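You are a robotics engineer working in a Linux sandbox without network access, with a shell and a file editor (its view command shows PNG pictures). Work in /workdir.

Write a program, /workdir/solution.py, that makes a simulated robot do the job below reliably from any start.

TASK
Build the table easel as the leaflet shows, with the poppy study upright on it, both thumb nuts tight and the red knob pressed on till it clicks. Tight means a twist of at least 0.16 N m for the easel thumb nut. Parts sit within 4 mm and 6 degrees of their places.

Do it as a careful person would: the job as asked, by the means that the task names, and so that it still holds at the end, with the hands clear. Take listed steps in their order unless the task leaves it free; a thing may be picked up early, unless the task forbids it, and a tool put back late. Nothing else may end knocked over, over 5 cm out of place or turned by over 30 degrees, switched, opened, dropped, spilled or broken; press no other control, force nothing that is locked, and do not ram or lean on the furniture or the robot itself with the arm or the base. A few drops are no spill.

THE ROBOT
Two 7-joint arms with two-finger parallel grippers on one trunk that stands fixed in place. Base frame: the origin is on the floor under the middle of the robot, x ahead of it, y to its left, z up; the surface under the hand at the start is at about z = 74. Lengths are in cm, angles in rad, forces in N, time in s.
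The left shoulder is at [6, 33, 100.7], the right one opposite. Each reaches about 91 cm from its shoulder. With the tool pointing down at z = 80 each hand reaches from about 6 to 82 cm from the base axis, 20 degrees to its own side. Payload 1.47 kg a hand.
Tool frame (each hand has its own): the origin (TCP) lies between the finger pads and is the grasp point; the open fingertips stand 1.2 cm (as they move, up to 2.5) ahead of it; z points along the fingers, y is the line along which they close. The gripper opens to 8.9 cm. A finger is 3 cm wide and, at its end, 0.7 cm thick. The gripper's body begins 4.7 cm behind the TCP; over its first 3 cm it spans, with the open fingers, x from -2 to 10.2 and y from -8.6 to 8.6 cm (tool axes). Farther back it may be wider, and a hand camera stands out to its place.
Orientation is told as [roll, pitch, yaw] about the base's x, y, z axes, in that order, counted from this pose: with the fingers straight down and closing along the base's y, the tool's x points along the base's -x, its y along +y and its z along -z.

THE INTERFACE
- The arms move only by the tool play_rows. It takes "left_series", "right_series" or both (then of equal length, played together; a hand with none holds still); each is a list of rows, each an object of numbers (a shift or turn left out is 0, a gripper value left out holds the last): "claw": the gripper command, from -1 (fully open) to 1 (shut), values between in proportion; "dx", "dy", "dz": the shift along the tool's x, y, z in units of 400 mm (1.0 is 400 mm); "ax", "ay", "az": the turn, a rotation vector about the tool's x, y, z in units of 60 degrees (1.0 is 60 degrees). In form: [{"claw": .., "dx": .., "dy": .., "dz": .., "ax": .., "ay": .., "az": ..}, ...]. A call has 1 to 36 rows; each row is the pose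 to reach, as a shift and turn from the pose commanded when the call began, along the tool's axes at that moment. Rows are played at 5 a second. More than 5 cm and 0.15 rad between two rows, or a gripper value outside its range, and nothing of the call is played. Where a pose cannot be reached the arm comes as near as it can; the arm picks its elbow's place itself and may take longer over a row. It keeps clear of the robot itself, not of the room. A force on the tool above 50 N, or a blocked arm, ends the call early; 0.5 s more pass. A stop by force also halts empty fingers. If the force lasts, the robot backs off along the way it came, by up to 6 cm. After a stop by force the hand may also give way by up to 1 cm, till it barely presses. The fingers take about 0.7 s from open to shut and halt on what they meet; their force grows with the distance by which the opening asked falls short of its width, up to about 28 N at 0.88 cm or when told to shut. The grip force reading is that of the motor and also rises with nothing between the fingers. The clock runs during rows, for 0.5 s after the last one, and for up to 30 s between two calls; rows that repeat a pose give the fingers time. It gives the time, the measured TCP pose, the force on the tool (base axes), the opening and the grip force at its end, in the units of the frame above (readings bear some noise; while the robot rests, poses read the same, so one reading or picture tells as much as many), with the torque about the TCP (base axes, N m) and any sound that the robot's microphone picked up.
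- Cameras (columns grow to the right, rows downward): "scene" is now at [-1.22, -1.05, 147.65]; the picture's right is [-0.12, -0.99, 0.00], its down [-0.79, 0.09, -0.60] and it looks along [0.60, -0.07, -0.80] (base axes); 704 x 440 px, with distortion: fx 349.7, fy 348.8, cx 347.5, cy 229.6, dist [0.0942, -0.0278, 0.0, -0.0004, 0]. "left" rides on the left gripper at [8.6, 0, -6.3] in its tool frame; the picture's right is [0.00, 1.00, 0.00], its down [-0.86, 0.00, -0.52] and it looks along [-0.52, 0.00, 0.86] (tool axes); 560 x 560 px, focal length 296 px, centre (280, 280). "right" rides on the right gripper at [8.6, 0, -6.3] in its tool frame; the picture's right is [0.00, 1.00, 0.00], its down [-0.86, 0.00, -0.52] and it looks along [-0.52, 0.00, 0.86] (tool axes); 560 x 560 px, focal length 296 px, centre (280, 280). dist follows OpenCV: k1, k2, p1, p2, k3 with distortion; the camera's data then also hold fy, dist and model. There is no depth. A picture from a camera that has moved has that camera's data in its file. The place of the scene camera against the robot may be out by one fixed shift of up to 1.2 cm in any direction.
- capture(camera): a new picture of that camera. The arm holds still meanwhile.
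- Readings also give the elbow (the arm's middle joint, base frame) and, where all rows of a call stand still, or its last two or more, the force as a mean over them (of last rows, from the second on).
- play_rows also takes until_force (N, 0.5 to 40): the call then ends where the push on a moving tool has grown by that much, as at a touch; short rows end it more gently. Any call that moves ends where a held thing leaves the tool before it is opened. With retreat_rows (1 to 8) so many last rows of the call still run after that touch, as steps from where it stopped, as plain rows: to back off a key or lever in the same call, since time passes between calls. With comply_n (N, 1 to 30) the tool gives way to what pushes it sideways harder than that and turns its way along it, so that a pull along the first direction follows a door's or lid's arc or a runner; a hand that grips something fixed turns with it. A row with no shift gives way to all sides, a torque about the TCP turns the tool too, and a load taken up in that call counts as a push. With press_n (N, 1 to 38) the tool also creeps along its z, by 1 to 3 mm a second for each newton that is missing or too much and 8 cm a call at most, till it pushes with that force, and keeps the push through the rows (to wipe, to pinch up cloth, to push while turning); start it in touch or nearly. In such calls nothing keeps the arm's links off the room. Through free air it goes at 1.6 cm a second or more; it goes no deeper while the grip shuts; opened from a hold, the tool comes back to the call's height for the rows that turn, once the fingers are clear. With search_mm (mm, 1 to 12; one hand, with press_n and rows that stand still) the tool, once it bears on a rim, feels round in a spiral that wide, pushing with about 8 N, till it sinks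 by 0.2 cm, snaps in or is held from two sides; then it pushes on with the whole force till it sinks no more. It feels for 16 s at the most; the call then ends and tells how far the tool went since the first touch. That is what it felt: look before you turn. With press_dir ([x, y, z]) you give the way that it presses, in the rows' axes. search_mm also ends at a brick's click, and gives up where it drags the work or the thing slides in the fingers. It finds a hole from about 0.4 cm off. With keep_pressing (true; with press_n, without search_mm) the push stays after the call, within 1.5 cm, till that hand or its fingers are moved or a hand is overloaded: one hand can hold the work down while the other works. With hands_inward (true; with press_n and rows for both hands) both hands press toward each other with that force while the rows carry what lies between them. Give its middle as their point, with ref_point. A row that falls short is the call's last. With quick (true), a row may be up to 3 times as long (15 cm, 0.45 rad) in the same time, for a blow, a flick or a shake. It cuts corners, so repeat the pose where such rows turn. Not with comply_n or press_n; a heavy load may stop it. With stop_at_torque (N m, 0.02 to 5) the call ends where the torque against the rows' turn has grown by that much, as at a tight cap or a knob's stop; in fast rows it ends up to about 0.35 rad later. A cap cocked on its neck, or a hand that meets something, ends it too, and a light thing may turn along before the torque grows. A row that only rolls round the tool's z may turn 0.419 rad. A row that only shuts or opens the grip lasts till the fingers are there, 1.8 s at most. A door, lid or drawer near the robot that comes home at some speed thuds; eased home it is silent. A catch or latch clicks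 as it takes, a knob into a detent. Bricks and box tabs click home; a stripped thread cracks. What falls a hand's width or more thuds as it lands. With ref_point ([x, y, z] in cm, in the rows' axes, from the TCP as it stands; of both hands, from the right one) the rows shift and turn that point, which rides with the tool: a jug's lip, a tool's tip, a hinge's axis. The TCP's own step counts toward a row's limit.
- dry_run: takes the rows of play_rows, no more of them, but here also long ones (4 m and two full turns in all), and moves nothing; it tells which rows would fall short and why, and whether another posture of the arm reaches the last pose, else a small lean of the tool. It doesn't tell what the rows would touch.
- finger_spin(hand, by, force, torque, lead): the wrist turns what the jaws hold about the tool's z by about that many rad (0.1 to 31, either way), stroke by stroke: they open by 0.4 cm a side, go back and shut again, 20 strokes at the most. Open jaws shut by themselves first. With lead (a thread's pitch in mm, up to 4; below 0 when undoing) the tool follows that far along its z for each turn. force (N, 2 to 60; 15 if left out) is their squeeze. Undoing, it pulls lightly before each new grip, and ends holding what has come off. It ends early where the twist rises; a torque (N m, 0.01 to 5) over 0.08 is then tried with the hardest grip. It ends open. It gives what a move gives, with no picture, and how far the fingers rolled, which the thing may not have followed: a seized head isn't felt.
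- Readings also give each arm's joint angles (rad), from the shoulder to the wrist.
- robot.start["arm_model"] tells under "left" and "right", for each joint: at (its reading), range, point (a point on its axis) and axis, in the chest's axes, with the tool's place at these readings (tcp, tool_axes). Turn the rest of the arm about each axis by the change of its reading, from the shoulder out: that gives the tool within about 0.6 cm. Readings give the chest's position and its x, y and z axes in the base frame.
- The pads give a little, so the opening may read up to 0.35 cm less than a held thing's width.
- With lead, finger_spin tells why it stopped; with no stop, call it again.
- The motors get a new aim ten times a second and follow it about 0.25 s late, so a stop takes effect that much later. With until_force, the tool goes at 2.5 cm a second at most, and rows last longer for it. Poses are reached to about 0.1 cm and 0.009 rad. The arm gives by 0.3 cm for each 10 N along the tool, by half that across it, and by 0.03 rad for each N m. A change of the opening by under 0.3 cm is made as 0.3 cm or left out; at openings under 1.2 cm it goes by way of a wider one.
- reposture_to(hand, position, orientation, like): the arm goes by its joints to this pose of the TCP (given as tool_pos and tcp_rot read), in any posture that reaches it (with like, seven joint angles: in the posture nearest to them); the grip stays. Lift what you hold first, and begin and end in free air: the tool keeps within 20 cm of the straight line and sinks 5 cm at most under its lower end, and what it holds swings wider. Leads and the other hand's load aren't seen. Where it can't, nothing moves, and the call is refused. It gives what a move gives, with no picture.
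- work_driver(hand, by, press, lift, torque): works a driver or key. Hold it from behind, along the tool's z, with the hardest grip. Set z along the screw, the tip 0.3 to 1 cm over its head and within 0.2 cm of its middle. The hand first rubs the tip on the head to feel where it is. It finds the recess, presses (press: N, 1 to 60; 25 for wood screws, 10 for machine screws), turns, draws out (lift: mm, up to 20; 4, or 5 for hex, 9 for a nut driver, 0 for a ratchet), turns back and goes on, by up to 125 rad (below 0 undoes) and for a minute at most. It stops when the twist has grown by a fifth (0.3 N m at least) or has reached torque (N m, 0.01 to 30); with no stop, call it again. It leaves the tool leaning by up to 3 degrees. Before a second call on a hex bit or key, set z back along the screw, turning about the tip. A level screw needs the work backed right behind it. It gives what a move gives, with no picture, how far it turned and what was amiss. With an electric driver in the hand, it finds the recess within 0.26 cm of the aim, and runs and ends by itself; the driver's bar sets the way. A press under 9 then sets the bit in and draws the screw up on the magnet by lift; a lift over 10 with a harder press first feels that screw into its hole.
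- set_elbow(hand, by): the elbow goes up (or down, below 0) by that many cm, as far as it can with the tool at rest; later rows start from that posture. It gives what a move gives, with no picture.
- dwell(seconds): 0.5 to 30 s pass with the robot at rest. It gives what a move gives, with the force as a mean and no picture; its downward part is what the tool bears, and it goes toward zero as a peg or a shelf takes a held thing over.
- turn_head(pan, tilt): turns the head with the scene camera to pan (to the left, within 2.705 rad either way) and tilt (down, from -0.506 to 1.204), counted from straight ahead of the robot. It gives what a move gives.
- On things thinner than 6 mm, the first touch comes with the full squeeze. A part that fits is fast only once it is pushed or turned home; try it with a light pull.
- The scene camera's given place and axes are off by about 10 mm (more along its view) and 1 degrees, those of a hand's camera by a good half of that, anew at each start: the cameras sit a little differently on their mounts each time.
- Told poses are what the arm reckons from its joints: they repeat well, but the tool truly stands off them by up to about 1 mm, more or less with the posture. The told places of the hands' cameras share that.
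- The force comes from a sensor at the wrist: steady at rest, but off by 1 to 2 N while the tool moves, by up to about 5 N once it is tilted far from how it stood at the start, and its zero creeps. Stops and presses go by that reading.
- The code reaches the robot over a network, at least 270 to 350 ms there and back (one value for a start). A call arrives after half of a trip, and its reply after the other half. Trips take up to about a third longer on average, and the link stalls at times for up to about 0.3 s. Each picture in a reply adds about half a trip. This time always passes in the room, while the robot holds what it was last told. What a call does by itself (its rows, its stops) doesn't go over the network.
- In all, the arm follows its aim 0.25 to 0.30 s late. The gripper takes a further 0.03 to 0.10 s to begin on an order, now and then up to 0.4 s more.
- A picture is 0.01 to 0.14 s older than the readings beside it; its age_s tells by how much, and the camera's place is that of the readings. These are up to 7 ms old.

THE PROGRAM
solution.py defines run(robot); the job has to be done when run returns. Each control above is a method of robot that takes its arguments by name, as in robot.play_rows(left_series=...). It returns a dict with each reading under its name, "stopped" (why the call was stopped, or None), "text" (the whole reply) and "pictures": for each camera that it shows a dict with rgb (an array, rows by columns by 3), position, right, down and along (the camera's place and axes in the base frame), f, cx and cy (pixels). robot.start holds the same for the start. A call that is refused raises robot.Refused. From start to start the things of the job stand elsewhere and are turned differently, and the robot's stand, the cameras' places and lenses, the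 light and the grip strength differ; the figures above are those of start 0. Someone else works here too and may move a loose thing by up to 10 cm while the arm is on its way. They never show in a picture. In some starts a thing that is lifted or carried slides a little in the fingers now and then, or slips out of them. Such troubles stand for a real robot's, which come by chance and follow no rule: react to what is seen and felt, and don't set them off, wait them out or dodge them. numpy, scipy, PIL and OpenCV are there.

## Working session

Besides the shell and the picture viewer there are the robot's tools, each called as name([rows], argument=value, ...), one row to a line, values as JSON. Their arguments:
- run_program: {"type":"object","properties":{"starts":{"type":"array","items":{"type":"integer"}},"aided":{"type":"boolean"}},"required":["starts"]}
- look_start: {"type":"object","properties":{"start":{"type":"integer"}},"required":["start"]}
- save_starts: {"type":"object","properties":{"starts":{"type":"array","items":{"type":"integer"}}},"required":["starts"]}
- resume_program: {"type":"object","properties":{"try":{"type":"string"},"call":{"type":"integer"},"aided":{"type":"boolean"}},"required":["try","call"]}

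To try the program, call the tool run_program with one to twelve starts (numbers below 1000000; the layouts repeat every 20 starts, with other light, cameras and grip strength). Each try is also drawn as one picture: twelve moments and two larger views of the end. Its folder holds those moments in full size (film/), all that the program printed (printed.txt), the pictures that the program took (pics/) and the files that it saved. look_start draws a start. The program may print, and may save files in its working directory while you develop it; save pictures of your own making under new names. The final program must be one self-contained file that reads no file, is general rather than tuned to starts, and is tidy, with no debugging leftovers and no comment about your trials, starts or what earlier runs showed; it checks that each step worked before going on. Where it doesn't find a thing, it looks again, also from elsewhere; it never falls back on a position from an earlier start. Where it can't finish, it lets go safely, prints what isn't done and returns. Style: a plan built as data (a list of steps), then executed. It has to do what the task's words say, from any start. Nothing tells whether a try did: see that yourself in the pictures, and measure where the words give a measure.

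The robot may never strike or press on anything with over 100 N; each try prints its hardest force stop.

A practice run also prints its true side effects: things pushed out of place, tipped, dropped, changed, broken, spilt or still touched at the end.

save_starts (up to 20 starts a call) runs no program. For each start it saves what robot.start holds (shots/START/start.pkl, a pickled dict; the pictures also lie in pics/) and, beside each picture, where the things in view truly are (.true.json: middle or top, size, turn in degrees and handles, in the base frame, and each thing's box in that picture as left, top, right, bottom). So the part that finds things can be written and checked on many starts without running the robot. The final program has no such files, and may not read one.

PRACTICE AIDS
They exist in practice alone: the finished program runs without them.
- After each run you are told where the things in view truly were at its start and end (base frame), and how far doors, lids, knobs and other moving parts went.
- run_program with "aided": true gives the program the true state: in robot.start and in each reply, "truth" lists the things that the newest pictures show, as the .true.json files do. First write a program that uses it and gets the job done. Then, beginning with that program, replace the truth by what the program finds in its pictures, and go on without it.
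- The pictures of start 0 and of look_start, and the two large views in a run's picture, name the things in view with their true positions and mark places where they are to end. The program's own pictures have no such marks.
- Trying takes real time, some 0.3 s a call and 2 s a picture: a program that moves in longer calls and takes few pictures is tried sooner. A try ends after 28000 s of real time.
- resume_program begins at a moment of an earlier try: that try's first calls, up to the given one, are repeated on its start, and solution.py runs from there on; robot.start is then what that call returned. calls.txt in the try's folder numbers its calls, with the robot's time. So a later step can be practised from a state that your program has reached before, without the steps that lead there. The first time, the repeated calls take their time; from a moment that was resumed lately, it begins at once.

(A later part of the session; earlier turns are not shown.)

```bash
cd /workdir; cat src/f_parts.py
```

```text
# ---------------------------------------------------------------------------- the parts

def base_shape():
    arc = [(11.5, 7.55), (11.37, 7.87), (11.05, 8.0)]
    half = arc + [(-x, y) for x, y in arc[::-1]]
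    shape = Shape().prism(half + [(-x, -y) for x, y in half], "z", 0, 2.8, ends=(False, True))
    for x in (-7.5, 7.5):
        shape.window(x, 2, 2.8, 0.84, 0.84).window(x, 5.05, 2.8, 0.54, 1.84)
    shape.ring((-7, -5, 2.8), Z, 2.27, hole=True).ring((7, -5, 2.8), Z, 1.87, hole=True)
    return shape.window(0, 2, 2.8, 1.04, 0.54).solid((-11.5, -8, 0), (11.5, 8, 2.8))


def upright_shape():
    shape = Shape().block((-0.8, -0.8, 0), (0.8, 0.8, 17.3)).rod(0.27, 17.3, 19.7, ends=(False, True))
    for side in (-Y, Y):
        shape.ring(0.8 * side + 5.6 * Z, side, 0.44, hole=True).mark("dark", side, 0.8 * side + 5.6 * Z)
    for side in (-X, X, -Y, Y):
        shape.mark("white", side, 18.2 * Z, 18.7 * Z, 19.2 * Z)
    return shape


def mast_shape():
    shape = Shape().block((-1, -0.5, 0), (1, 0.5, 23.6)).rod(0.3, 23.6, 24.4, ends=(False, True))
    for side in (-Y, Y):
        shape.mark("beech", side, 0.2 * side + 24.05 * Z)
    return shape


def study_shape():
    shape = Shape().block((-6.2, -0.25, 0), (6.2, 0.25, 13.8))
    return shape.mark("poppy", -Y, (-2, -0.25, 10), (-1, -0.25, 9), (2.5, -0.25, 7))


def brace_shape():
    outline = [(-1.55, 0), (2, 0), (2, 2.4), (-1, 4.8), (-2, 4.8), (-2, 2.05), (-1.55, 2.05)]
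    shape = Shape().prism(outline, "x", -0.5, 0.5)
    shape.solid((-0.5, -1.55, 0), (0.5, 2, 2.4)).solid((-0.5, -2, 2.05), (0.5, -1, 4.8))
    slope = Boxes.of(((-0.5, 0, -1.8), (0.5, 3.84, 0))).at(shift(0, -1, 4.8) @ turn(X, -0.6747))
    shape.hull += slope
    shape.core += slope.grown(-0.04)
    return shape


def ledge_shape():
    outline = [(-2.55, 0), (2.55, 0), (2.55, 1.4), (-0.75, 1.4), (-0.75, 2.2), (-1.25, 2.2),
               (-1.25, 1.4), (-2.05, 1.4), (-2.05, 2.2), (-2.55, 2.2)]
    shape = Shape().prism(outline, "x", -10, 10)
    shape.slab((-10, -2.55, 0), (10, 2.55, 1.4),
               (-7.5, 0.95, 0.88, 0.88), (0, 0.95, 1.09, 0.59), (7.5, 0.95, 0.88, 0.88))
    return shape.solid((-10, -2.55, 1.3), (10, -2.05, 2.2)).solid((-10, -1.25, 1.3), (10, -0.75, 2.2))


def rail_shape():
    shape = Shape().prism([(-1.2, 0), (1.2, 0), (1.2, 1.2), (-1.2, 1.2)], "x", -9.2, 9.2)
    for x, (z, face) in itertools.product((-7.5, 7.5), ((0, -Z), (1.2, Z))):
        shape.ring((x, 0, z), face, 0.38, hole=True)
    return shape.slab((-9.2, -1.2, 0), (9.2, 1.2, 1.2), (0, 0, 1.09, 0.59))


def clamp_shape():
    outline = [(-1.85, 0), (-1.3, 0), (-1.3, 0.6), (1.15, 0.6), (1.15, 0), (1.85, 0), (1.85, 1.8),
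               (-1.85, 1.8)]
    shape = Shape().prism(outline, "x", -2.6, 2.6)
    shape.slab((-2.6, -1.85, 0.6), (2.6, 1.85, 1.8), (0, 0.5, 1.06, 0.56))
    shape.solid((-2.6, -1.85, 0), (2.6, -1.3, 0.7)).solid((-2.6, 1.15, 0), (2.6, 1.85, 0.7))
    return shape.mark("dark", Z, (0, 0.6, 1.8)).mark("beech", Z, (0, -0.6, 1.8))


def disc_shape(radius, height, bore):
    shape = Shape().rod(radius, 0, height)
    for side, level in ((-Z, 0 * Z), (Z, height * Z)):
        shape.ring(level, side, bore, hole=True)
    return shape


def cup_shape(radius, height, inner):
    return Shape().rod(radius, 0, height).ring((0, 0, height), Z, inner, hole=True)


def knob_shape():
    shape = Shape().rod(0.87, 0, 0.75, ends=(True, False)).rod(1.08, 1.3, 1.7, ends=(False, False))
    shape.ring((0, 0, 1.7), Z, 1.08, faces=((0.75, 0.66), (0, 1)))
    shape.ring((0, 0, 1.3), -Z, 1.08, faces=((0.4, 0.9), (0, 1)))
    shape.ring((0, 0, 2.3), Z, 0.45, faces=((1, 0), (0.75, 0.66)))
    return shape.solid((-0.55, -0.55, 0), (0.55, 0.55, 2.1))


def pin_shape():
    shape = Shape().rod(0.4, -2.52, 2.52, axis=Y)
    return shape.ring(2.6 * Y, Y, 0.32, hole=True).ring(-2.6 * Y, -Y, 0.32, hole=True)


def tray_shape():
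    shape = Shape().block((-7.4, -3, 0), (7.4, 3, 0.6))
    for x in (-5.7, -1.9):
        shape.solid((x - 0.7, -0.55, 0.6), (x + 0.7, 2.3, 1.6))
    for x in (1.9, 5.7):
        shape.block((x - 0.5, -2, 0.6), (x + 0.5, 2, 1.5))
    return shape


def leaflet_shape():
    slope = shift(0, 0, 0.5) @ turn(X, -0.495)
    shape = Shape().line((-21, 0, 0.5), (21, 0, 0.5), -Y, -Y)
    for x in (-21, 21):
        shape.line((x, 0, 0.5), moved(slope, (x, 0, 20)), Z - Y, Z - Y)
    shape.hull = Boxes.of(((-21.2, 0, 0), (21.2, 2, 31))).at(slope) + Boxes.of(((-21.2, 0, 0), (21.2, 15, 1)))
    shape.core = shape.hull.grown(-0.4)
    return shape


SPARE = 6    # grips that cost this much serve only to carry a part, not to build it in


@dataclass(eq=False)
class Grip:
    """The tool's pose in a part's frame, the part's width there, and how unwelcome the grip is."""
    T: np.ndarray
    width: float
    cost: float
    play: float = 0.7


def grips(points, pointing, cameras, width, leans, cost=0.0, play=0.7, corner=False):
    """Grips whose fingertips reach as deep as a point, with the camera on one of the given sides.

    leans maps each lean about the line of closing to its cost; below 0 the hand leans toward the
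    camera. With corner, a leaning fingertip has its leading corner near the point.
    """
    found = []
    for point, camera, (lean, extra) in itertools.product(points, cameras, leans.items()):
        square = pose(point, np.column_stack([camera, np.cross(pointing, camera), pointing]))
        tip = shift(corner * 0.7 * np.sign(lean), 0, -TIP_CORNER * abs(np.sin(lean)))
        T = square @ tip @ turn(Y, lean) @ shift(0, 0, -finger_reach(width))
        found.append(Grip(T, width, cost + extra, play))
    return found


def slanted(point, side, width):
    """A grip from halfway between above and a side, to set up a part that lies with that side up."""
    return grips([point], unit(-side - Z), (unit(Z - side), unit(side - Z)), width, {0: SPARE})


@dataclass(eq=False)
class Kind:
    """A sort of thing: its look, its grips, the ways in which it can lie (the usual one first),
    and either the turns that change nothing about it or the axis about which it is round."""
    name: str
    shape: Shape
    colour: str
    grips: list = ()
    lies: tuple = (SAME,)
    turns: tuple = (SAME,)
    axis: np.ndarray = None

    def __post_init__(self):
        self.rests = []
        for T in self.lies:
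            corners = self.shape.body.at(T).corners().reshape(-1, 3)
            middle = (corners.min(0) + corners.max(0)) / 2
            self.rests.append(shift(-middle[0], -middle[1], -corners[:, 2].min()) @ T)
        corners = self.shape.body.corners().reshape(-1, 3)
        self.middle, self.half = (corners.min(0) + corners.max(0)) / 2, np.ptp(corners, axis=0) / 2
        self.swing = np.minimum(0.5 / np.sqrt((self.half ** 2).sum() - self.half ** 2), 0.25)
        if self.axis is not None:
            self.turns = [T @ turn(self.axis, k * PI / 8) for T in self.turns for k in range(16)]

    def like(self, A, B, cm, rad):
        """Whether two poses of this kind of thing are much the same."""
        agreement = np.einsum("ij,kij->k", A[:3, :3], B[:3, :3] @ np.array(self.turns)[:, :3, :3])
        return (np.linalg.norm(moved(A, self.middle) - moved(B, self.middle)) < cm
                and agreement.max() > 1 + 2 * np.cos(rad))

    def settled(self, T):
        """The axes of the pose, tipped into the nearest way of lying if that is near."""
        turns = np.array(self.turns)[:, :3, :3]
        ups = np.vstack([turns @ rest[2, :3] for rest in self.rests])
        up = ups[(ups @ T[2, :3]).argmax()]
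        tilt = np.arccos(min(up @ T[2, :3], 1))
        if 0.08 < tilt < 0.6:
            return turn(unit(np.cross(T[:3, :3] @ up, Z)), tilt)[:3, :3] @ T[:3, :3]
        return None


HALF_TURN = (SAME, turn(Z, PI))
ON_BACK, ON_SIDE, OVER = turn(X, -PI / 2), turn(Y, PI / 2), turn(Y, PI)
FAR = {0.55: SPARE, 0.8: SPARE + 0.5, 1.0: SPARE + 1}    # leans that fetch a thing from far off
LEANS = {0: 0, 0.3: 0.5, -0.3: 0.5}
CUPS = {0.35: 0, 0.6: 0.3, -0.35: 0.5, 0: 0.5, -0.6: 0.8, 0.85: 0.8, -0.85: 1.2}
POSTS = {-0.26: 0, -0.1: 0.6, -0.45: 1.0}

KINDS = {kind.name: kind for kind in (
    Kind("base", base_shape(), "beech", (
        grips([(-7, -7.3, 1.5)], -Z, (X, -X), 1.4, {0: 0, 0.25: 1}, play=1.1)
        + grips([(-10.05, -5, 1.5)], -Z, (Y, -Y), 2.9, {0: 0, 0.25: 1}, play=1.1)
        + grips([(9.77, 5.05, 1.5), (-9.77, 5.05, 1.5)], -Z, (Y, -Y), 3.46, {0: 1.5}, play=0.21))),
    Kind("leaflet", leaflet_shape(), "white"),
    Kind("tray", tray_shape(), "walnut"),
    Kind("stand", Shape().block((-6.9, -3, 0), (6.9, 3, 3.3)), "walnut"),
    Kind("study", study_shape(), "white",
         grips([(-3.5, 0, 12.1), (3.5, 0, 12.1)], -Z, (X, -X), 0.5, LEANS), (ON_BACK,)),
    Kind("ledge", ledge_shape(), "beech", (
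        grips([(3.5, 0, 0.15)], -Z, (X,), 5.1, {0.2: 0})
        + grips([(-3.5, 0, 0.15)], -Z, (-X,), 5.1, {0.2: 0})
        + grips([(x, 0, 0.2) for x in (-4, 0, 4)], -Z, (X, -X), 5.1, LEANS, SPARE)
        + grips([(x, -1.65, 1.52) for x in (-4, 0, 4)], -Z, (X, -X), 1.8, {0: 3}, SPARE, 0.45)
        + grips([(x, 0, 0.9) for x in (-5, -2, 2, 5)], Z, (X, -X), 5.1, {0: 0}, SPARE)
        + grips([(x, 0.4, 0.7) for x in (-4, 4)], -Y, (X, -X), 1.4, {0: 0}, SPARE)
        + grips([(x, -0.4, 1.1) for x in (-4, 4)], Y, (X, -X), 2.2, {0: 0}, SPARE)),
        (SAME, OVER @ turn(X, 0.238), ON_BACK, inv(ON_BACK))),
    Kind("rail", rail_shape(), "beech", (
        grips([(-3.75, 0, 0.2), (3.75, 0, 0.2)], -Z, (X,), 2.4, {0: 0, 0.25: 0.5, -0.25: 0.7})
        + grips([(-3.75, 0.8, 0.6), (3.75, 0.8, 0.6)], Y, (X,), 1.2, LEANS, SPARE)),
        (SAME, ON_BACK), HALF_TURN + tuple(shift(0, 0, 1.2) @ OVER @ T for T in HALF_TURN)),
    Kind("upright", upright_shape(), "beech", (
        grips([(0, 0.6, 9), (0, 0.6, 11)], Y, (Z,), 1.6, POSTS)
        + grips([(0.6, 0, 9)], X, (Z,), 1.6, POSTS, 1)
        + grips([(0, 0.6, z) for z in (4, 9, 14)], Y, (Z, -Z), 1.6, {0: 0, 0.5: 0.5}, SPARE)
        + grips([(0.6, 0, z) for z in (4, 9, 14)], X, (Z, -Z), 1.6, {0: 0, 0.5: 0.5}, SPARE)),
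        (ON_BACK, ON_SIDE @ ON_BACK), HALF_TURN),
    Kind("mast", mast_shape(), "walnut", (
        grips([(0, 0.35, 11.5), (0, 0.35, 13.5)], Y, (Z,), 2.0, POSTS)
        + grips([(0, 0.35, z) for z in (7, 12, 17)], Y, (Z, -Z), 2.0, {0: 0, 0.4: 0.5}, SPARE)
        + grips([(0.7, 0, z) for z in (7, 17)], X, (Z, -Z), 1.0, {0: 0}, SPARE)),
        (ON_BACK, ON_SIDE @ ON_BACK), HALF_TURN),
    Kind("clamp", clamp_shape(), "beech", (
        grips([(0, 0, 0.75)], -Z, (Y, -Y), 5.2, LEANS, 0.3)
        + grips([(0, 0, 0.2)], -Z, (X, -X), 3.7, {**LEANS, **FAR})
        + grips([(0, 0, 0.2)], -Z, (Y, -Y), 5.2, FAR)
        + grips([(0, 0, 1.55)], Z, (X, -X), 3.7, LEANS, SPARE)
        + grips([(0, 0, 1.55)], Z, (Y, -Y), 5.2, LEANS, SPARE)),
        (SAME, OVER, ON_BACK, inv(ON_BACK), ON_SIDE, inv(ON_SIDE))),
    Kind("brace", brace_shape(), "walnut", (
        grips([(0, -0.1, 2.3)], -Z, (Y,), 1.0, {-0.46: 0, -0.62: 0.4})
        + grips([(0, -0.1, 2.3)], -Z, (-Y,), 1.0, {0.46: 1.5, 0.7: 0.8})
        + grips([(0, 0, 1.5)], -Z, (Y, -Y), 1.0, {0: SPARE, **FAR})
        + slanted((0.6, 0, 1.2), X, 4.0) + slanted((-0.6, 0, 1.2), -X, 4.0)),
        (SAME, ON_SIDE, inv(ON_SIDE), ON_BACK)),
    Kind("pot", cup_shape(2.18, 5.0, 1.94), "clay", (
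        grips([(0, 0, 2.3)], -Z, (X,), 4.4, CUPS) + grips([(0, 0, 2.0)], Z, (X,), 4.4, LEANS, SPARE)),
        (SAME, ON_BACK, OVER), axis=Z),
    Kind("beaker", cup_shape(1.77, 6.2, 1.53), "green", (
        grips([(0, 0, 2.6)], -Z, (X,), 3.6, CUPS) + grips([(0, 0, 2.2)], Z, (X,), 3.6, LEANS, SPARE)),
        (SAME, ON_BACK, OVER), axis=Z),
    Kind("knob", knob_shape(), "red", (
        grips([(0, 0, 0.7)], -Z, (X,), 2.2, {0: 0}, corner=True)
        + grips([(0, 0, 0.3)], -Z, (X,), 2.2, FAR, corner=True) + slanted((0.15, 0, 0.9), X, 2.2)),
        (SAME, turn(X, 0.14) @ ON_BACK), axis=Z),
    Kind("nut", disc_shape(1.16, 1.3, 0.3), "brass", (
        grips([(0, 0, 0.25)], -Z, (X,), 2.35, {0: 0, **FAR}, corner=True)
        + slanted((-0.05, 0, 0.85), X, 2.35)),
        (SAME, ON_BACK), (SAME, shift(0, 0, 1.3) @ OVER), Z),
    Kind("washer", disc_shape(1.0, 0.3, 0.34), "white", (
        grips([(0, 0, -0.2)], -Z, (X,), 2.0, {0: 0}, play=0.4)
        + grips([(0, 0, 0.07)], -Z, (X,), 2.0, {0: 3}, play=0.4)),
        turns=(SAME, shift(0, 0, 0.3) @ OVER), axis=Z),
    Kind("pin", pin_shape(), "brass", (
        grips([(0, -2.35, -1.25)], -Z, (-Y,), 0.8, {-0.44: 0}, play=0.5)
        + grips([(0, -2.6, -1.1)], -Z, (-Y,), 0.8, {-0.2: 0.6, 0: 1.2}, play=0.5)
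        + grips([(0, -2.6, -0.32)], -Z, (Y, -Y), 0.8, {0: SPARE}, play=0.5)),
        turns=HALF_TURN, axis=Y))}
HOLDERS = dict(stand=[("study", shift(0, 0, 0.6))],
               tray=[("pin", shift(-5.7, 0, 2)), ("pin", shift(-1.9, 0, 2)),
                     ("washer", shift(1.9, 0, 1.5)), ("washer", shift(5.7, 0, 1.5))])
```

```bash
cd /workdir; cat src/g_scene.py
```

```text
# ---------------------------------------------------------------------------- the scene

class Chart:
    """Pictures laid onto level planes over the table: rows along x, columns along y. It counts the
    pictures that see each cell and those that show a colour there. The known boxes hide cells;
    of them, those that are alike may show that colour themselves."""
    CELL, ORIGIN, SIZE = 0.3, np.array([12.0, -78.0]), (340, 430)

    def __init__(self, views, colour, heights, known, alike=None):
        total = np.zeros((len(heights), *self.SIZE, 2), np.float32)
        rows, columns = np.indices(self.SIZE, np.float32, sparse=True)
        for view in views:
            clear = view.clear_of(view.robot + known)
            shown = view.shows(colour) * (clear if alike is None else view.clear_of(view.robot + alike))
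            layers = np.float32(np.dstack([shown, clear | shown]))
            lens = np.array([[view.f, 0, view.centre[0]], [0, view.f, view.centre[1]], [0, 0, 1]])
            for level, height in zip(total, heights):
                warp = lens @ inv(view.T)[:3] @ [[0, self.CELL, self.ORIGIN[0]],
                                                 [self.CELL, 0, self.ORIGIN[1]],
                                                 [0, 0, TABLE + height], [0, 0, 1]]
                ahead = warp[2, 0] * columns + warp[2, 2] > -warp[2, 1] * rows
                cv2.accumulate(cv2.warpPerspective(layers, warp, self.SIZE[::-1],
                                                   flags=cv2.INTER_LINEAR | cv2.WARP_INVERSE_MAP),
                               level, np.uint8(ahead))
        self.hits, self.sights = total[..., 0], total[..., 1]
        self.seen = self.sights[0] > 0.5
        self.share = self.hits[0] / (self.sights[0] + 0.2)

    @classmethod
    def cells(cls, points):
        return np.int32(np.round((np.asarray(points)[..., :2] - cls.ORIGIN) / cls.CELL))

    @classmethod
    def stamp(cls, boxes, reach):
        """The boxes' footprint, in a square of cells about the origin."""
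        mask = np.zeros((2 * reach + 1,) * 2, np.uint8)
        for corners in boxes.corners():
            points = np.int32(np.round((corners[:, 1::-1] / cls.CELL + reach) * 8))
            cv2.fillConvexPoly(mask, cv2.convexHull(points), 1, shift=3)
        return mask

    def matches(self, boxes, turn_of_symmetry, allowed, count):
        """The likeliest poses of a footprint that has this colour inside and another round it."""
        radius = np.linalg.norm(boxes.corners()[..., :2], axis=2).max()
        yaws = np.arange(0, turn_of_symmetry, max(min(0.9 / radius, 0.26), 0.08))
        scores, stamps = [], [self.stamp(boxes.at(turn(Z, yaw)), int(radius / self.CELL) + 6)
                              for yaw in yaws]
        for inside in stamps:
            rim = (cv2.dilate(inside, np.ones((9, 9))) - cv2.dilate(inside, np.ones((3, 3))))
            scores.append(cv2.filter2D(self.share, -1, np.float32(inside / inside.sum()
                                                                  - rim / rim.sum())))
        best, which = np.max(scores, 0) * allowed, np.argmax(scores, 0)
        found = []
        while len(found) < count and best.max() > max([0.2] + [0.6 * f[1] for f in found]):
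            cell = np.unravel_index(best.argmax(), best.shape)
            x, y = self.ORIGIN + self.CELL * np.array(cell)
            found.append((shift(x, y, TABLE) @ turn(Z, yaws[which[cell]]), best[cell]))
            taken = np.argwhere(ndimage.binary_dilation(stamps[which[cell]], iterations=4))
            taken = np.clip(taken + cell - len(stamps[0]) // 2, 0, np.array(self.SIZE) - 1)
            best[tuple(taken.T)] = 0
        return found


class Cloud:
    """The room over the table, rated for holding an unknown thing of some colour."""
    HEIGHTS = np.arange(0.3, 27, 0.6)
    SCALE = np.array([Chart.CELL, Chart.CELL, 0.6])
    ORIGIN = np.r_[Chart.ORIGIN, TABLE - 0.3]

    def __init__(self, views, colour, known, alike, allowed):
        chart = Chart(views, colour, self.HEIGHTS, known, alike)
        share = np.moveaxis(chart.hits / (chart.sights + 0.7), 0, 2) ** 2 * allowed[..., None]
        self.share = np.pad(share, ((0, 0), (0, 0), (1, 0)), constant_values=-1)
        self.random = np.random.default_rng(2)

    def likeness(self, points, axes, middles):
        """How well the inner half of the points lies in the colour and the outer half beside it."""
        cells = np.rint((points @ axes.transpose(0, 2, 1) + middles[:, None] - self.ORIGIN) / self.SCALE)
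        cells = np.clip(np.int32(cells), 0, np.array(self.share.shape) - 1)
        inner, outer = np.split(self.share[tuple(np.moveaxis(cells, 2, 0))], 2, 1)
        return inner.mean(1) - np.maximum(outer, 0).mean(1) - 0.004 * (middles[:, 2] - TABLE)

    def matches(self, kind, count):
        """The likeliest distinct poses of a kind of thing, each with its likeness."""
        random, body, n = self.random, kind.shape.body, 1200
        points = kind.middle + (kind.half + 1.3) * random.uniform(-1, 1, (6000, 3))
        outside = (abs((points[:, None, None] - body.middle[:, None]) @ body.axes)[:, :, 0]
                   - body.half).max(2).min(1)
        inner, outer = points[outside < 0][:70], points[(outside > 0.5) & (outside < 1.3)]
        points = np.vstack([inner, outer[:len(inner)]]) - kind.middle
        cells = np.argwhere(self.share > max(0.4 * self.share.max(), 0.1))
        if not len(cells):
            return []
        weight = self.share[tuple(cells.T)] ** 3 * np.exp(-cells[:, 2] / 20.0)
        middles = self.ORIGIN + self.SCALE * random.choice(cells, n, p=weight / weight.sum())
        axes = Rotation.from_quat(random.normal(size=(n, 4))).as_matrix()
        score = self.likeness(points, axes, middles)
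        for k, size in enumerate(np.geomspace(1.5, 0.12, 70)):
            turns = Rotation.from_rotvec(random.normal(size=middles.shape) * size * 1.5 * kind.swing)
            tried = axes @ turns.as_matrix(), middles + random.normal(size=middles.shape) * size / 2
            new = self.likeness(points, *tried)
            better = new > score
            axes[better], middles[better], score[better] = tried[0][better], tried[1][better], new[better]
            order = np.argsort(-score)[:n if k < 30 else 300]
            axes, middles, score = axes[order], middles[order], score[order]
        found = []
        for R, middle, likeness in zip(axes, middles, score):
            T = pose(middle, R) @ pose(-kind.middle)
            if (len(found) < count and likeness > 0.6 * score[0]
                    and not any(kind.like(T, other, 1.2, 0.5) for other, _ in found)):
                found.append((T, likeness))
        return found


class Thing:
    """One thing. Its guess is the pose of a pivot on its carrier (a hand, the base or, with
    None, the room), and the offset leads from that pivot to the thing's own frame."""
    LIFT = 8 * Z

    def __init__(self, kind):
        self.kind, self.shape = kind, kind.shape
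        self.carrier, self.guess, self.offset = None, None, SAME
        self.level = True         # whether it is known to lie level
        self.exit = self.LIFT     # the way by which it comes free
        self.seat = None
        self.misses = collections.Counter()

    @property
    def chain(self):
        return (self.carrier.chain if self.carrier else []) + [self.guess, self.offset]

    @property
    def local(self):
        return self.guess.T @ self.offset

    @property
    def T(self):
        return resolve(self.chain)[0]

    def set(self, local, carrier=None, pivot=None, level=True):
        """Without a pivot it gets one under its middle if it lies level, else one at its middle."""
        if pivot is None and level:
            boxes = self.shape.body.at(local)
            pivot = shift(*boxes.middle[0, :2], (boxes.middle - boxes.extent())[:, 2].min())
        elif pivot is None:
            pivot = local @ pose(self.kind.middle)
        self.carrier, self.guess, self.offset = carrier, Guess(pivot), inv(pivot) @ local
        self.level, self.exit = level, self.LIFT

    def doubt(self, wide=1.0):
        """Opens the guess to a new fit, as far as the thing can have moved where it is."""
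        if isinstance(self.carrier, Arm):
            self.guess.doubt((0.1 * wide, 0.07, 0.08 * wide), (0.012, 0.012 * wide, 0.012), 0)
        elif self.carrier:
            self.guess.doubt((0.05 * wide, 0.05 * wide, 0.08 * wide), 0.022, 0.8)
        elif self.level:
            self.guess.doubt((0.15 * wide, 0.15 * wide, 0.04),
                             (0.003, 0.003, 0.4 * wide * min(self.kind.swing.min(), 0.2)),
                             (1, 1, 0, 0, 0, 1))
        else:
            self.guess.doubt(0.08 * wide, 0.2 * wide * self.kind.swing)


class Scene:
    """What is known about the table and the things on it."""
    STOCK = ("base", "leaflet", "stand", "study", "tray", "pin", "pin", "washer", "washer", "ledge",
             "rail", "upright", "upright", "mast", "clamp", "brace", "brace", "pot", "beaker",
             "knob", "nut", "nut")
    SURE = 0.72    # the share of a thing's edges that leaves no doubt about it

    def __init__(self):
        self.things = [Thing(KINDS[name]) for name in self.STOCK]
        self.base = self.things[0]
        self.top = np.ones(Chart.SIZE, bool)
        self.bare = np.zeros(Chart.SIZE, bool)
        self.near_edge = 15.0

    def room(self):
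        """The table, the wall behind it, the clutter on its far left and the side wall."""
        edge = self.near_edge
        return Boxes.of(((edge - 1, -78, 60), (120, 130, TABLE)),
                        ((edge + 70, -99, 60), (130, 130, 200)),
                        ((edge + 35, 50, 60), (120, 130, 102)), ((-50, -140, 60), (130, -90, 200)))

    def loose(self):
        """The parts that are not yet built in."""
        return [t for t in self.known() if t.kind.grips and t is not self.base and not t.carrier]

    def movable(self):
        """The loose parts that need no holder to stand in."""
        return [t for t in self.loose() if not self.slots(t.kind)]

    def slots(self, kind):
        """The poses in which holders take a kind of part."""
        return [holder.T @ offset for holder in self.known()
                for name, offset in HOLDERS.get(holder.kind.name, []) if name == kind.name]

    def riders(self):
        return [t for t in self.things if t.carrier is self.base]

    def every(self, name):
        return [t for t in self.things if t.kind.name == name]

    def known(self, without=()):
        return [t for t in self.things if t.guess and t not in without and t.carrier not in without]

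    def boxes(self, without=(), which="hull"):
        return Boxes.join(getattr(t.shape, which).at(t.T) for t in self.known(without))

    def sightings(self, thing, views):
        cores = Boxes.join(t.shape.core.at(t.T) for t in self.known() if t is not thing)
        return [Sighting(view, thing.shape, thing.chain, view.robot + cores) for view in views]

    def measure(self, views, things, earlier=(), adjust=True):
        """Fits the things to the views and to earlier sightings of them, and gives the new
        sightings of each. A thing that they do not bear out is sought within wider bounds.
        Between several views the hands' poses are adjusted as well."""
        drifts = list({view.drift: None for view in views + [s.view for s in earlier]})
        drifts = drifts * (adjust and len(drifts) > 1)
        guesses, bounds, results = [t.guess for t in things] + drifts, np.ones(len(things)), []
        before = [g.T for g in guesses]
        for _ in range(3):
            for guess, T in zip(guesses, before):
                guess.T = T
            for thing, wide in zip(things, bounds):
                thing.doubt(wide)
            for drift in drifts:
                drift.doubt(*DRIFT, 0)
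            seen = [self.sightings(thing, views) for thing in things]
            rough = [(v.drift, 4 * v.drift.cov) for v in views if v.drift in drifts]
            fit(sum(seen, list(earlier)), guesses, rough + [(t.guess, t.guess.cov) for t in things[::-1]])
            LOG("measured", [(t.kind.name, [len(x) for x in s], round(support(s), 2)) for t, s in zip(things, seen)], bounds.max(), SHOW(views, sum(seen, [])))
            shares = np.array([support(s) if in_view(s) else self.SURE for s in seen])
            results.append((shares.sum() - 0.06 * np.log(bounds).sum(), seen, [g.T for g in guesses]))
            if shares.min() >= self.SURE:
                break
            bounds = bounds * np.where(shares < self.SURE, 3, 1)
        _, seen, poses = max(results, key=lambda result: result[0])
        for guess, T in zip(guesses, poses):
            guess.T = T
        return seen

    def confirms(self, views, thing):
        """Measures one thing; if the views do not bear it out, its guess stays as it was."""
        before = thing.guess.T
        seen = self.measure(views, [thing], adjust=False)[0]
        if support(seen) > (0.55 if gap(before, thing.guess.T)[0] < 0.7 else 0.68):
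            return True
        thing.guess.T = before
        return False

    def chart_table(self, views):
        """Finds the table top and the room on it that nothing unknown takes up."""
        chart = Chart(views, "table", [0], self.boxes().grown(0.5))
        bare = chart.share > 0.35
        rows = np.flatnonzero(bare.sum(1) > 0.5 * chart.seen.sum(1) + 20)
        self.near_edge = Chart.ORIGIN[0] + Chart.CELL * rows[0]
        depth = slice(rows[0], rows[0] + int(70 / Chart.CELL))
        columns = np.flatnonzero(bare[depth].sum(0) > 0.4 * chart.seen[depth].sum(0) + 10)
        self.top = np.zeros(Chart.SIZE, bool)
        self.top[depth, columns[0]:columns[-1] + 1] = True
        self.bare = self.top & ndimage.binary_closing(bare | ~chart.seen, iterations=2)

    def footprints(self, thing, rest, views):
        """Rough level poses of a thing, each with its likeness, among no other known things."""
        kind = thing.kind
        if kind.name == "leaflet":
            x, y = np.indices(Chart.SIZE) * Chart.CELL + Chart.ORIGIN[:, None, None]
            behind = (abs(x - self.base.T[0, 3] - 16) < 12) & (abs(y - self.base.T[1, 3]) < 20)
            askew = turn(Z, -PI / 2 - 0.3)
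            foot = Boxes.of(((-21, 0, 0), (21, 3, 1))).at(askew)
            return [(T @ askew @ inv(rest), 1.0) for T, _ in
                    Chart(views, kind.colour, [0], Boxes()).matches(foot, 0.61, behind, 1)]
        boxes = kind.shape.body.at(rest)
        height = (boxes.middle + boxes.extent())[:, 2].max()
        chart = Chart(views, kind.colour, [0.6 * height], self.boxes([thing]).grown(0.3))
        if kind.axis is not None and abs(rest[2, :3] @ kind.axis) > 0.9:
            return chart.matches(boxes, 0.01, self.top, 3)
        spins = 2 if boxes.extent()[:, :2].max() > 2.4 else 8
        return [(T @ turn(Z, 2 * PI * k / spins), likeness)
                for T, likeness in chart.matches(boxes, PI, self.top, 3) for k in range(spins)]

    def lying(self, thing, views, rests, wide=1.0):
        """Guesses for a thing that lies on the table: (guess, offset, likeness, whether level)."""
        for rest in rests:
            size = thing.shape.body.at(rest).extent().max(0)[:2]
            for T, likeness in self.footprints(thing, rest, views):
                yield (Guess(T, (*wide * (0.4 + 0.03 * size), 0.02),
                             (0.002, 0.002, min(wide * 0.5 / size.max(), 0.2))), rest, likeness, True)

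    def tumbled(self, thing, views):
        """The same for a thing that may lie anyhow, also on other things."""
        kind = thing.kind
        alike = Boxes.join(t.shape.hull.at(t.T) for t in self.known([thing])
                           if t.kind.colour in (kind.colour, "white"))
        cloud = Cloud(views, kind.colour, self.boxes([thing]).grown(0.3), alike.grown(0.3), self.top)
        for T, likeness in cloud.matches(kind, 20):
            for axes in (T[:3, :3], kind.settled(T)):
                if axes is not None:
                    middle = pose(moved(T, kind.middle), axes)
                    yield Guess(middle, 0.4, kind.swing), pose(-kind.middle), likeness, False

    def find(self, thing, views, anyhow=False, least=0.0):
        """Looks for a thing all over the table, lying in its usual way or anyhow. It is taken as
        found if enough speaks for it, and at least the given share of its edges."""
        kind, cores, found = thing.kind, self.boxes([thing], "core"), [(0.0, 0.0, None)]
        group = [(kind.shape, SAME)] + [(KINDS[name].shape, offset)
                                        for name, offset in HOLDERS.get(kind.name, [])]

        def rate(guess, offset, likeness, level):
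            seen = [Sighting(view, shape, [guess, offset @ place], view.robot + cores)
                    for view in views for shape, place in group]
            spread = guess.cov / 4
            fit(seen, [guess], [(guess, guess.cov)] + [(guess, spread)] * (not level))
            score = support(seen) + 0.6 * likeness + 0.4 * (marked(seen) - 0.5)
            LOG("     ", kind.name, guess.T[:3, 3], (guess.T @ offset)[2, :3], level, likeness, support(seen), marked(seen), sum(map(len, seen)))
            return score - 0.05 * (not level), support(seen), (guess.T @ offset, level)

        rests = kind.rests if anyhow else kind.rests[:1]
        sources = [self.lying(thing, views, rests), self.lying(thing, views, rests[:1], 2.5)]
        for source in sources + [self.tumbled(thing, views)] * (anyhow and thing is not self.base):
            found += itertools.starmap(rate, source)
            score, share, place = max(found, key=lambda entry: entry[0])
            if score > 0.95 and share > self.SURE + 0.08 * anyhow:
                break
        if score < 0.95 or share < least:
            return False
        thing.set(place[0], level=place[1])
        return True

    def calibrate(self, views):
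        """Finds the base and, from its several views, how the cameras sit on the hands."""
        mounts = list({view.mount: None for view in views})
        start, best = [(m.T, m.cov) for m in mounts], (0.75, None, None)
        wide = Guess(cm=0.9, rad=(0.012, 0.012, 0.04)).cov
        for T, _ in self.footprints(self.base, SAME, views)[:2]:
            for mount, (M, cov) in zip(mounts, start):
                mount.T, mount.home, mount.cov = M, M, cov
            self.base.guess = Guess(T, (1, 1, 0.02), (0.001, 0.001, 0.06))
            seen = [s for s in self.sightings(self.base, views) if len(s) > 40]
            slack = [Guess(cm=0.06, rad=0.002) for _ in seen]
            for s, guess in zip(seen, slack):
                s.chain = s.chain + [guess]
            fit(seen, [self.base.guess] + mounts + slack, [(guess, wide) for guess in slack])
            LOG("base", support(seen), [round(support([s]), 2) for s in seen])
            best = max(best, (support(seen), self.base.guess, [m.T for m in mounts]),
                       key=lambda entry: entry[0])
        _, self.base.guess, fitted = best
        for k, mount in enumerate(mounts):
            mount.T, mount.cov = (fitted[k], start[k][1] / 9) if fitted else start[k]
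            mount.home = mount.T
        return fitted is not None

    def refine(self, views):
        """Adjusts the cameras and the larger wooden things to each other."""
        things = [t for t in self.known() if t.kind.colour in ("beech", "walnut") and t.level]
        for thing in things:
            thing.guess.doubt((0.2, 0.2, 0.01), (0.001, 0.001, 0.02))
        links = {link: None for view in views for link in (view.drift, view.mount)}
        fit([s for t in things for s in self.sightings(t, views)],
            [t.guess for t in things] + list(links), reaches=(2.5, 1.8))

    def take_stock(self, views, anyhow):
        """Looks for every thing whose place is not known."""
        for thing in self.things:
            if not thing.guess and self.find(thing, views, anyhow):
                for name, offset in HOLDERS.get(thing.kind.name, []):
                    for rider in [t for t in self.every(name) if not t.guess][:1]:
                        rider.set(thing.T @ offset)

    def review(self, views, without):
        """Checks the things on the table against the views, and finds those that have moved."""
        for thing in self.known(without):
            if (not thing.carrier and thing.kind.name != "leaflet"
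                    and in_view(self.sightings(thing, views)) and not self.confirms(views, thing)):
                LOG("review:", thing.kind.name, "is doubtful")
                self.find(thing, views, bool(thing.kind.grips), self.SURE)
```

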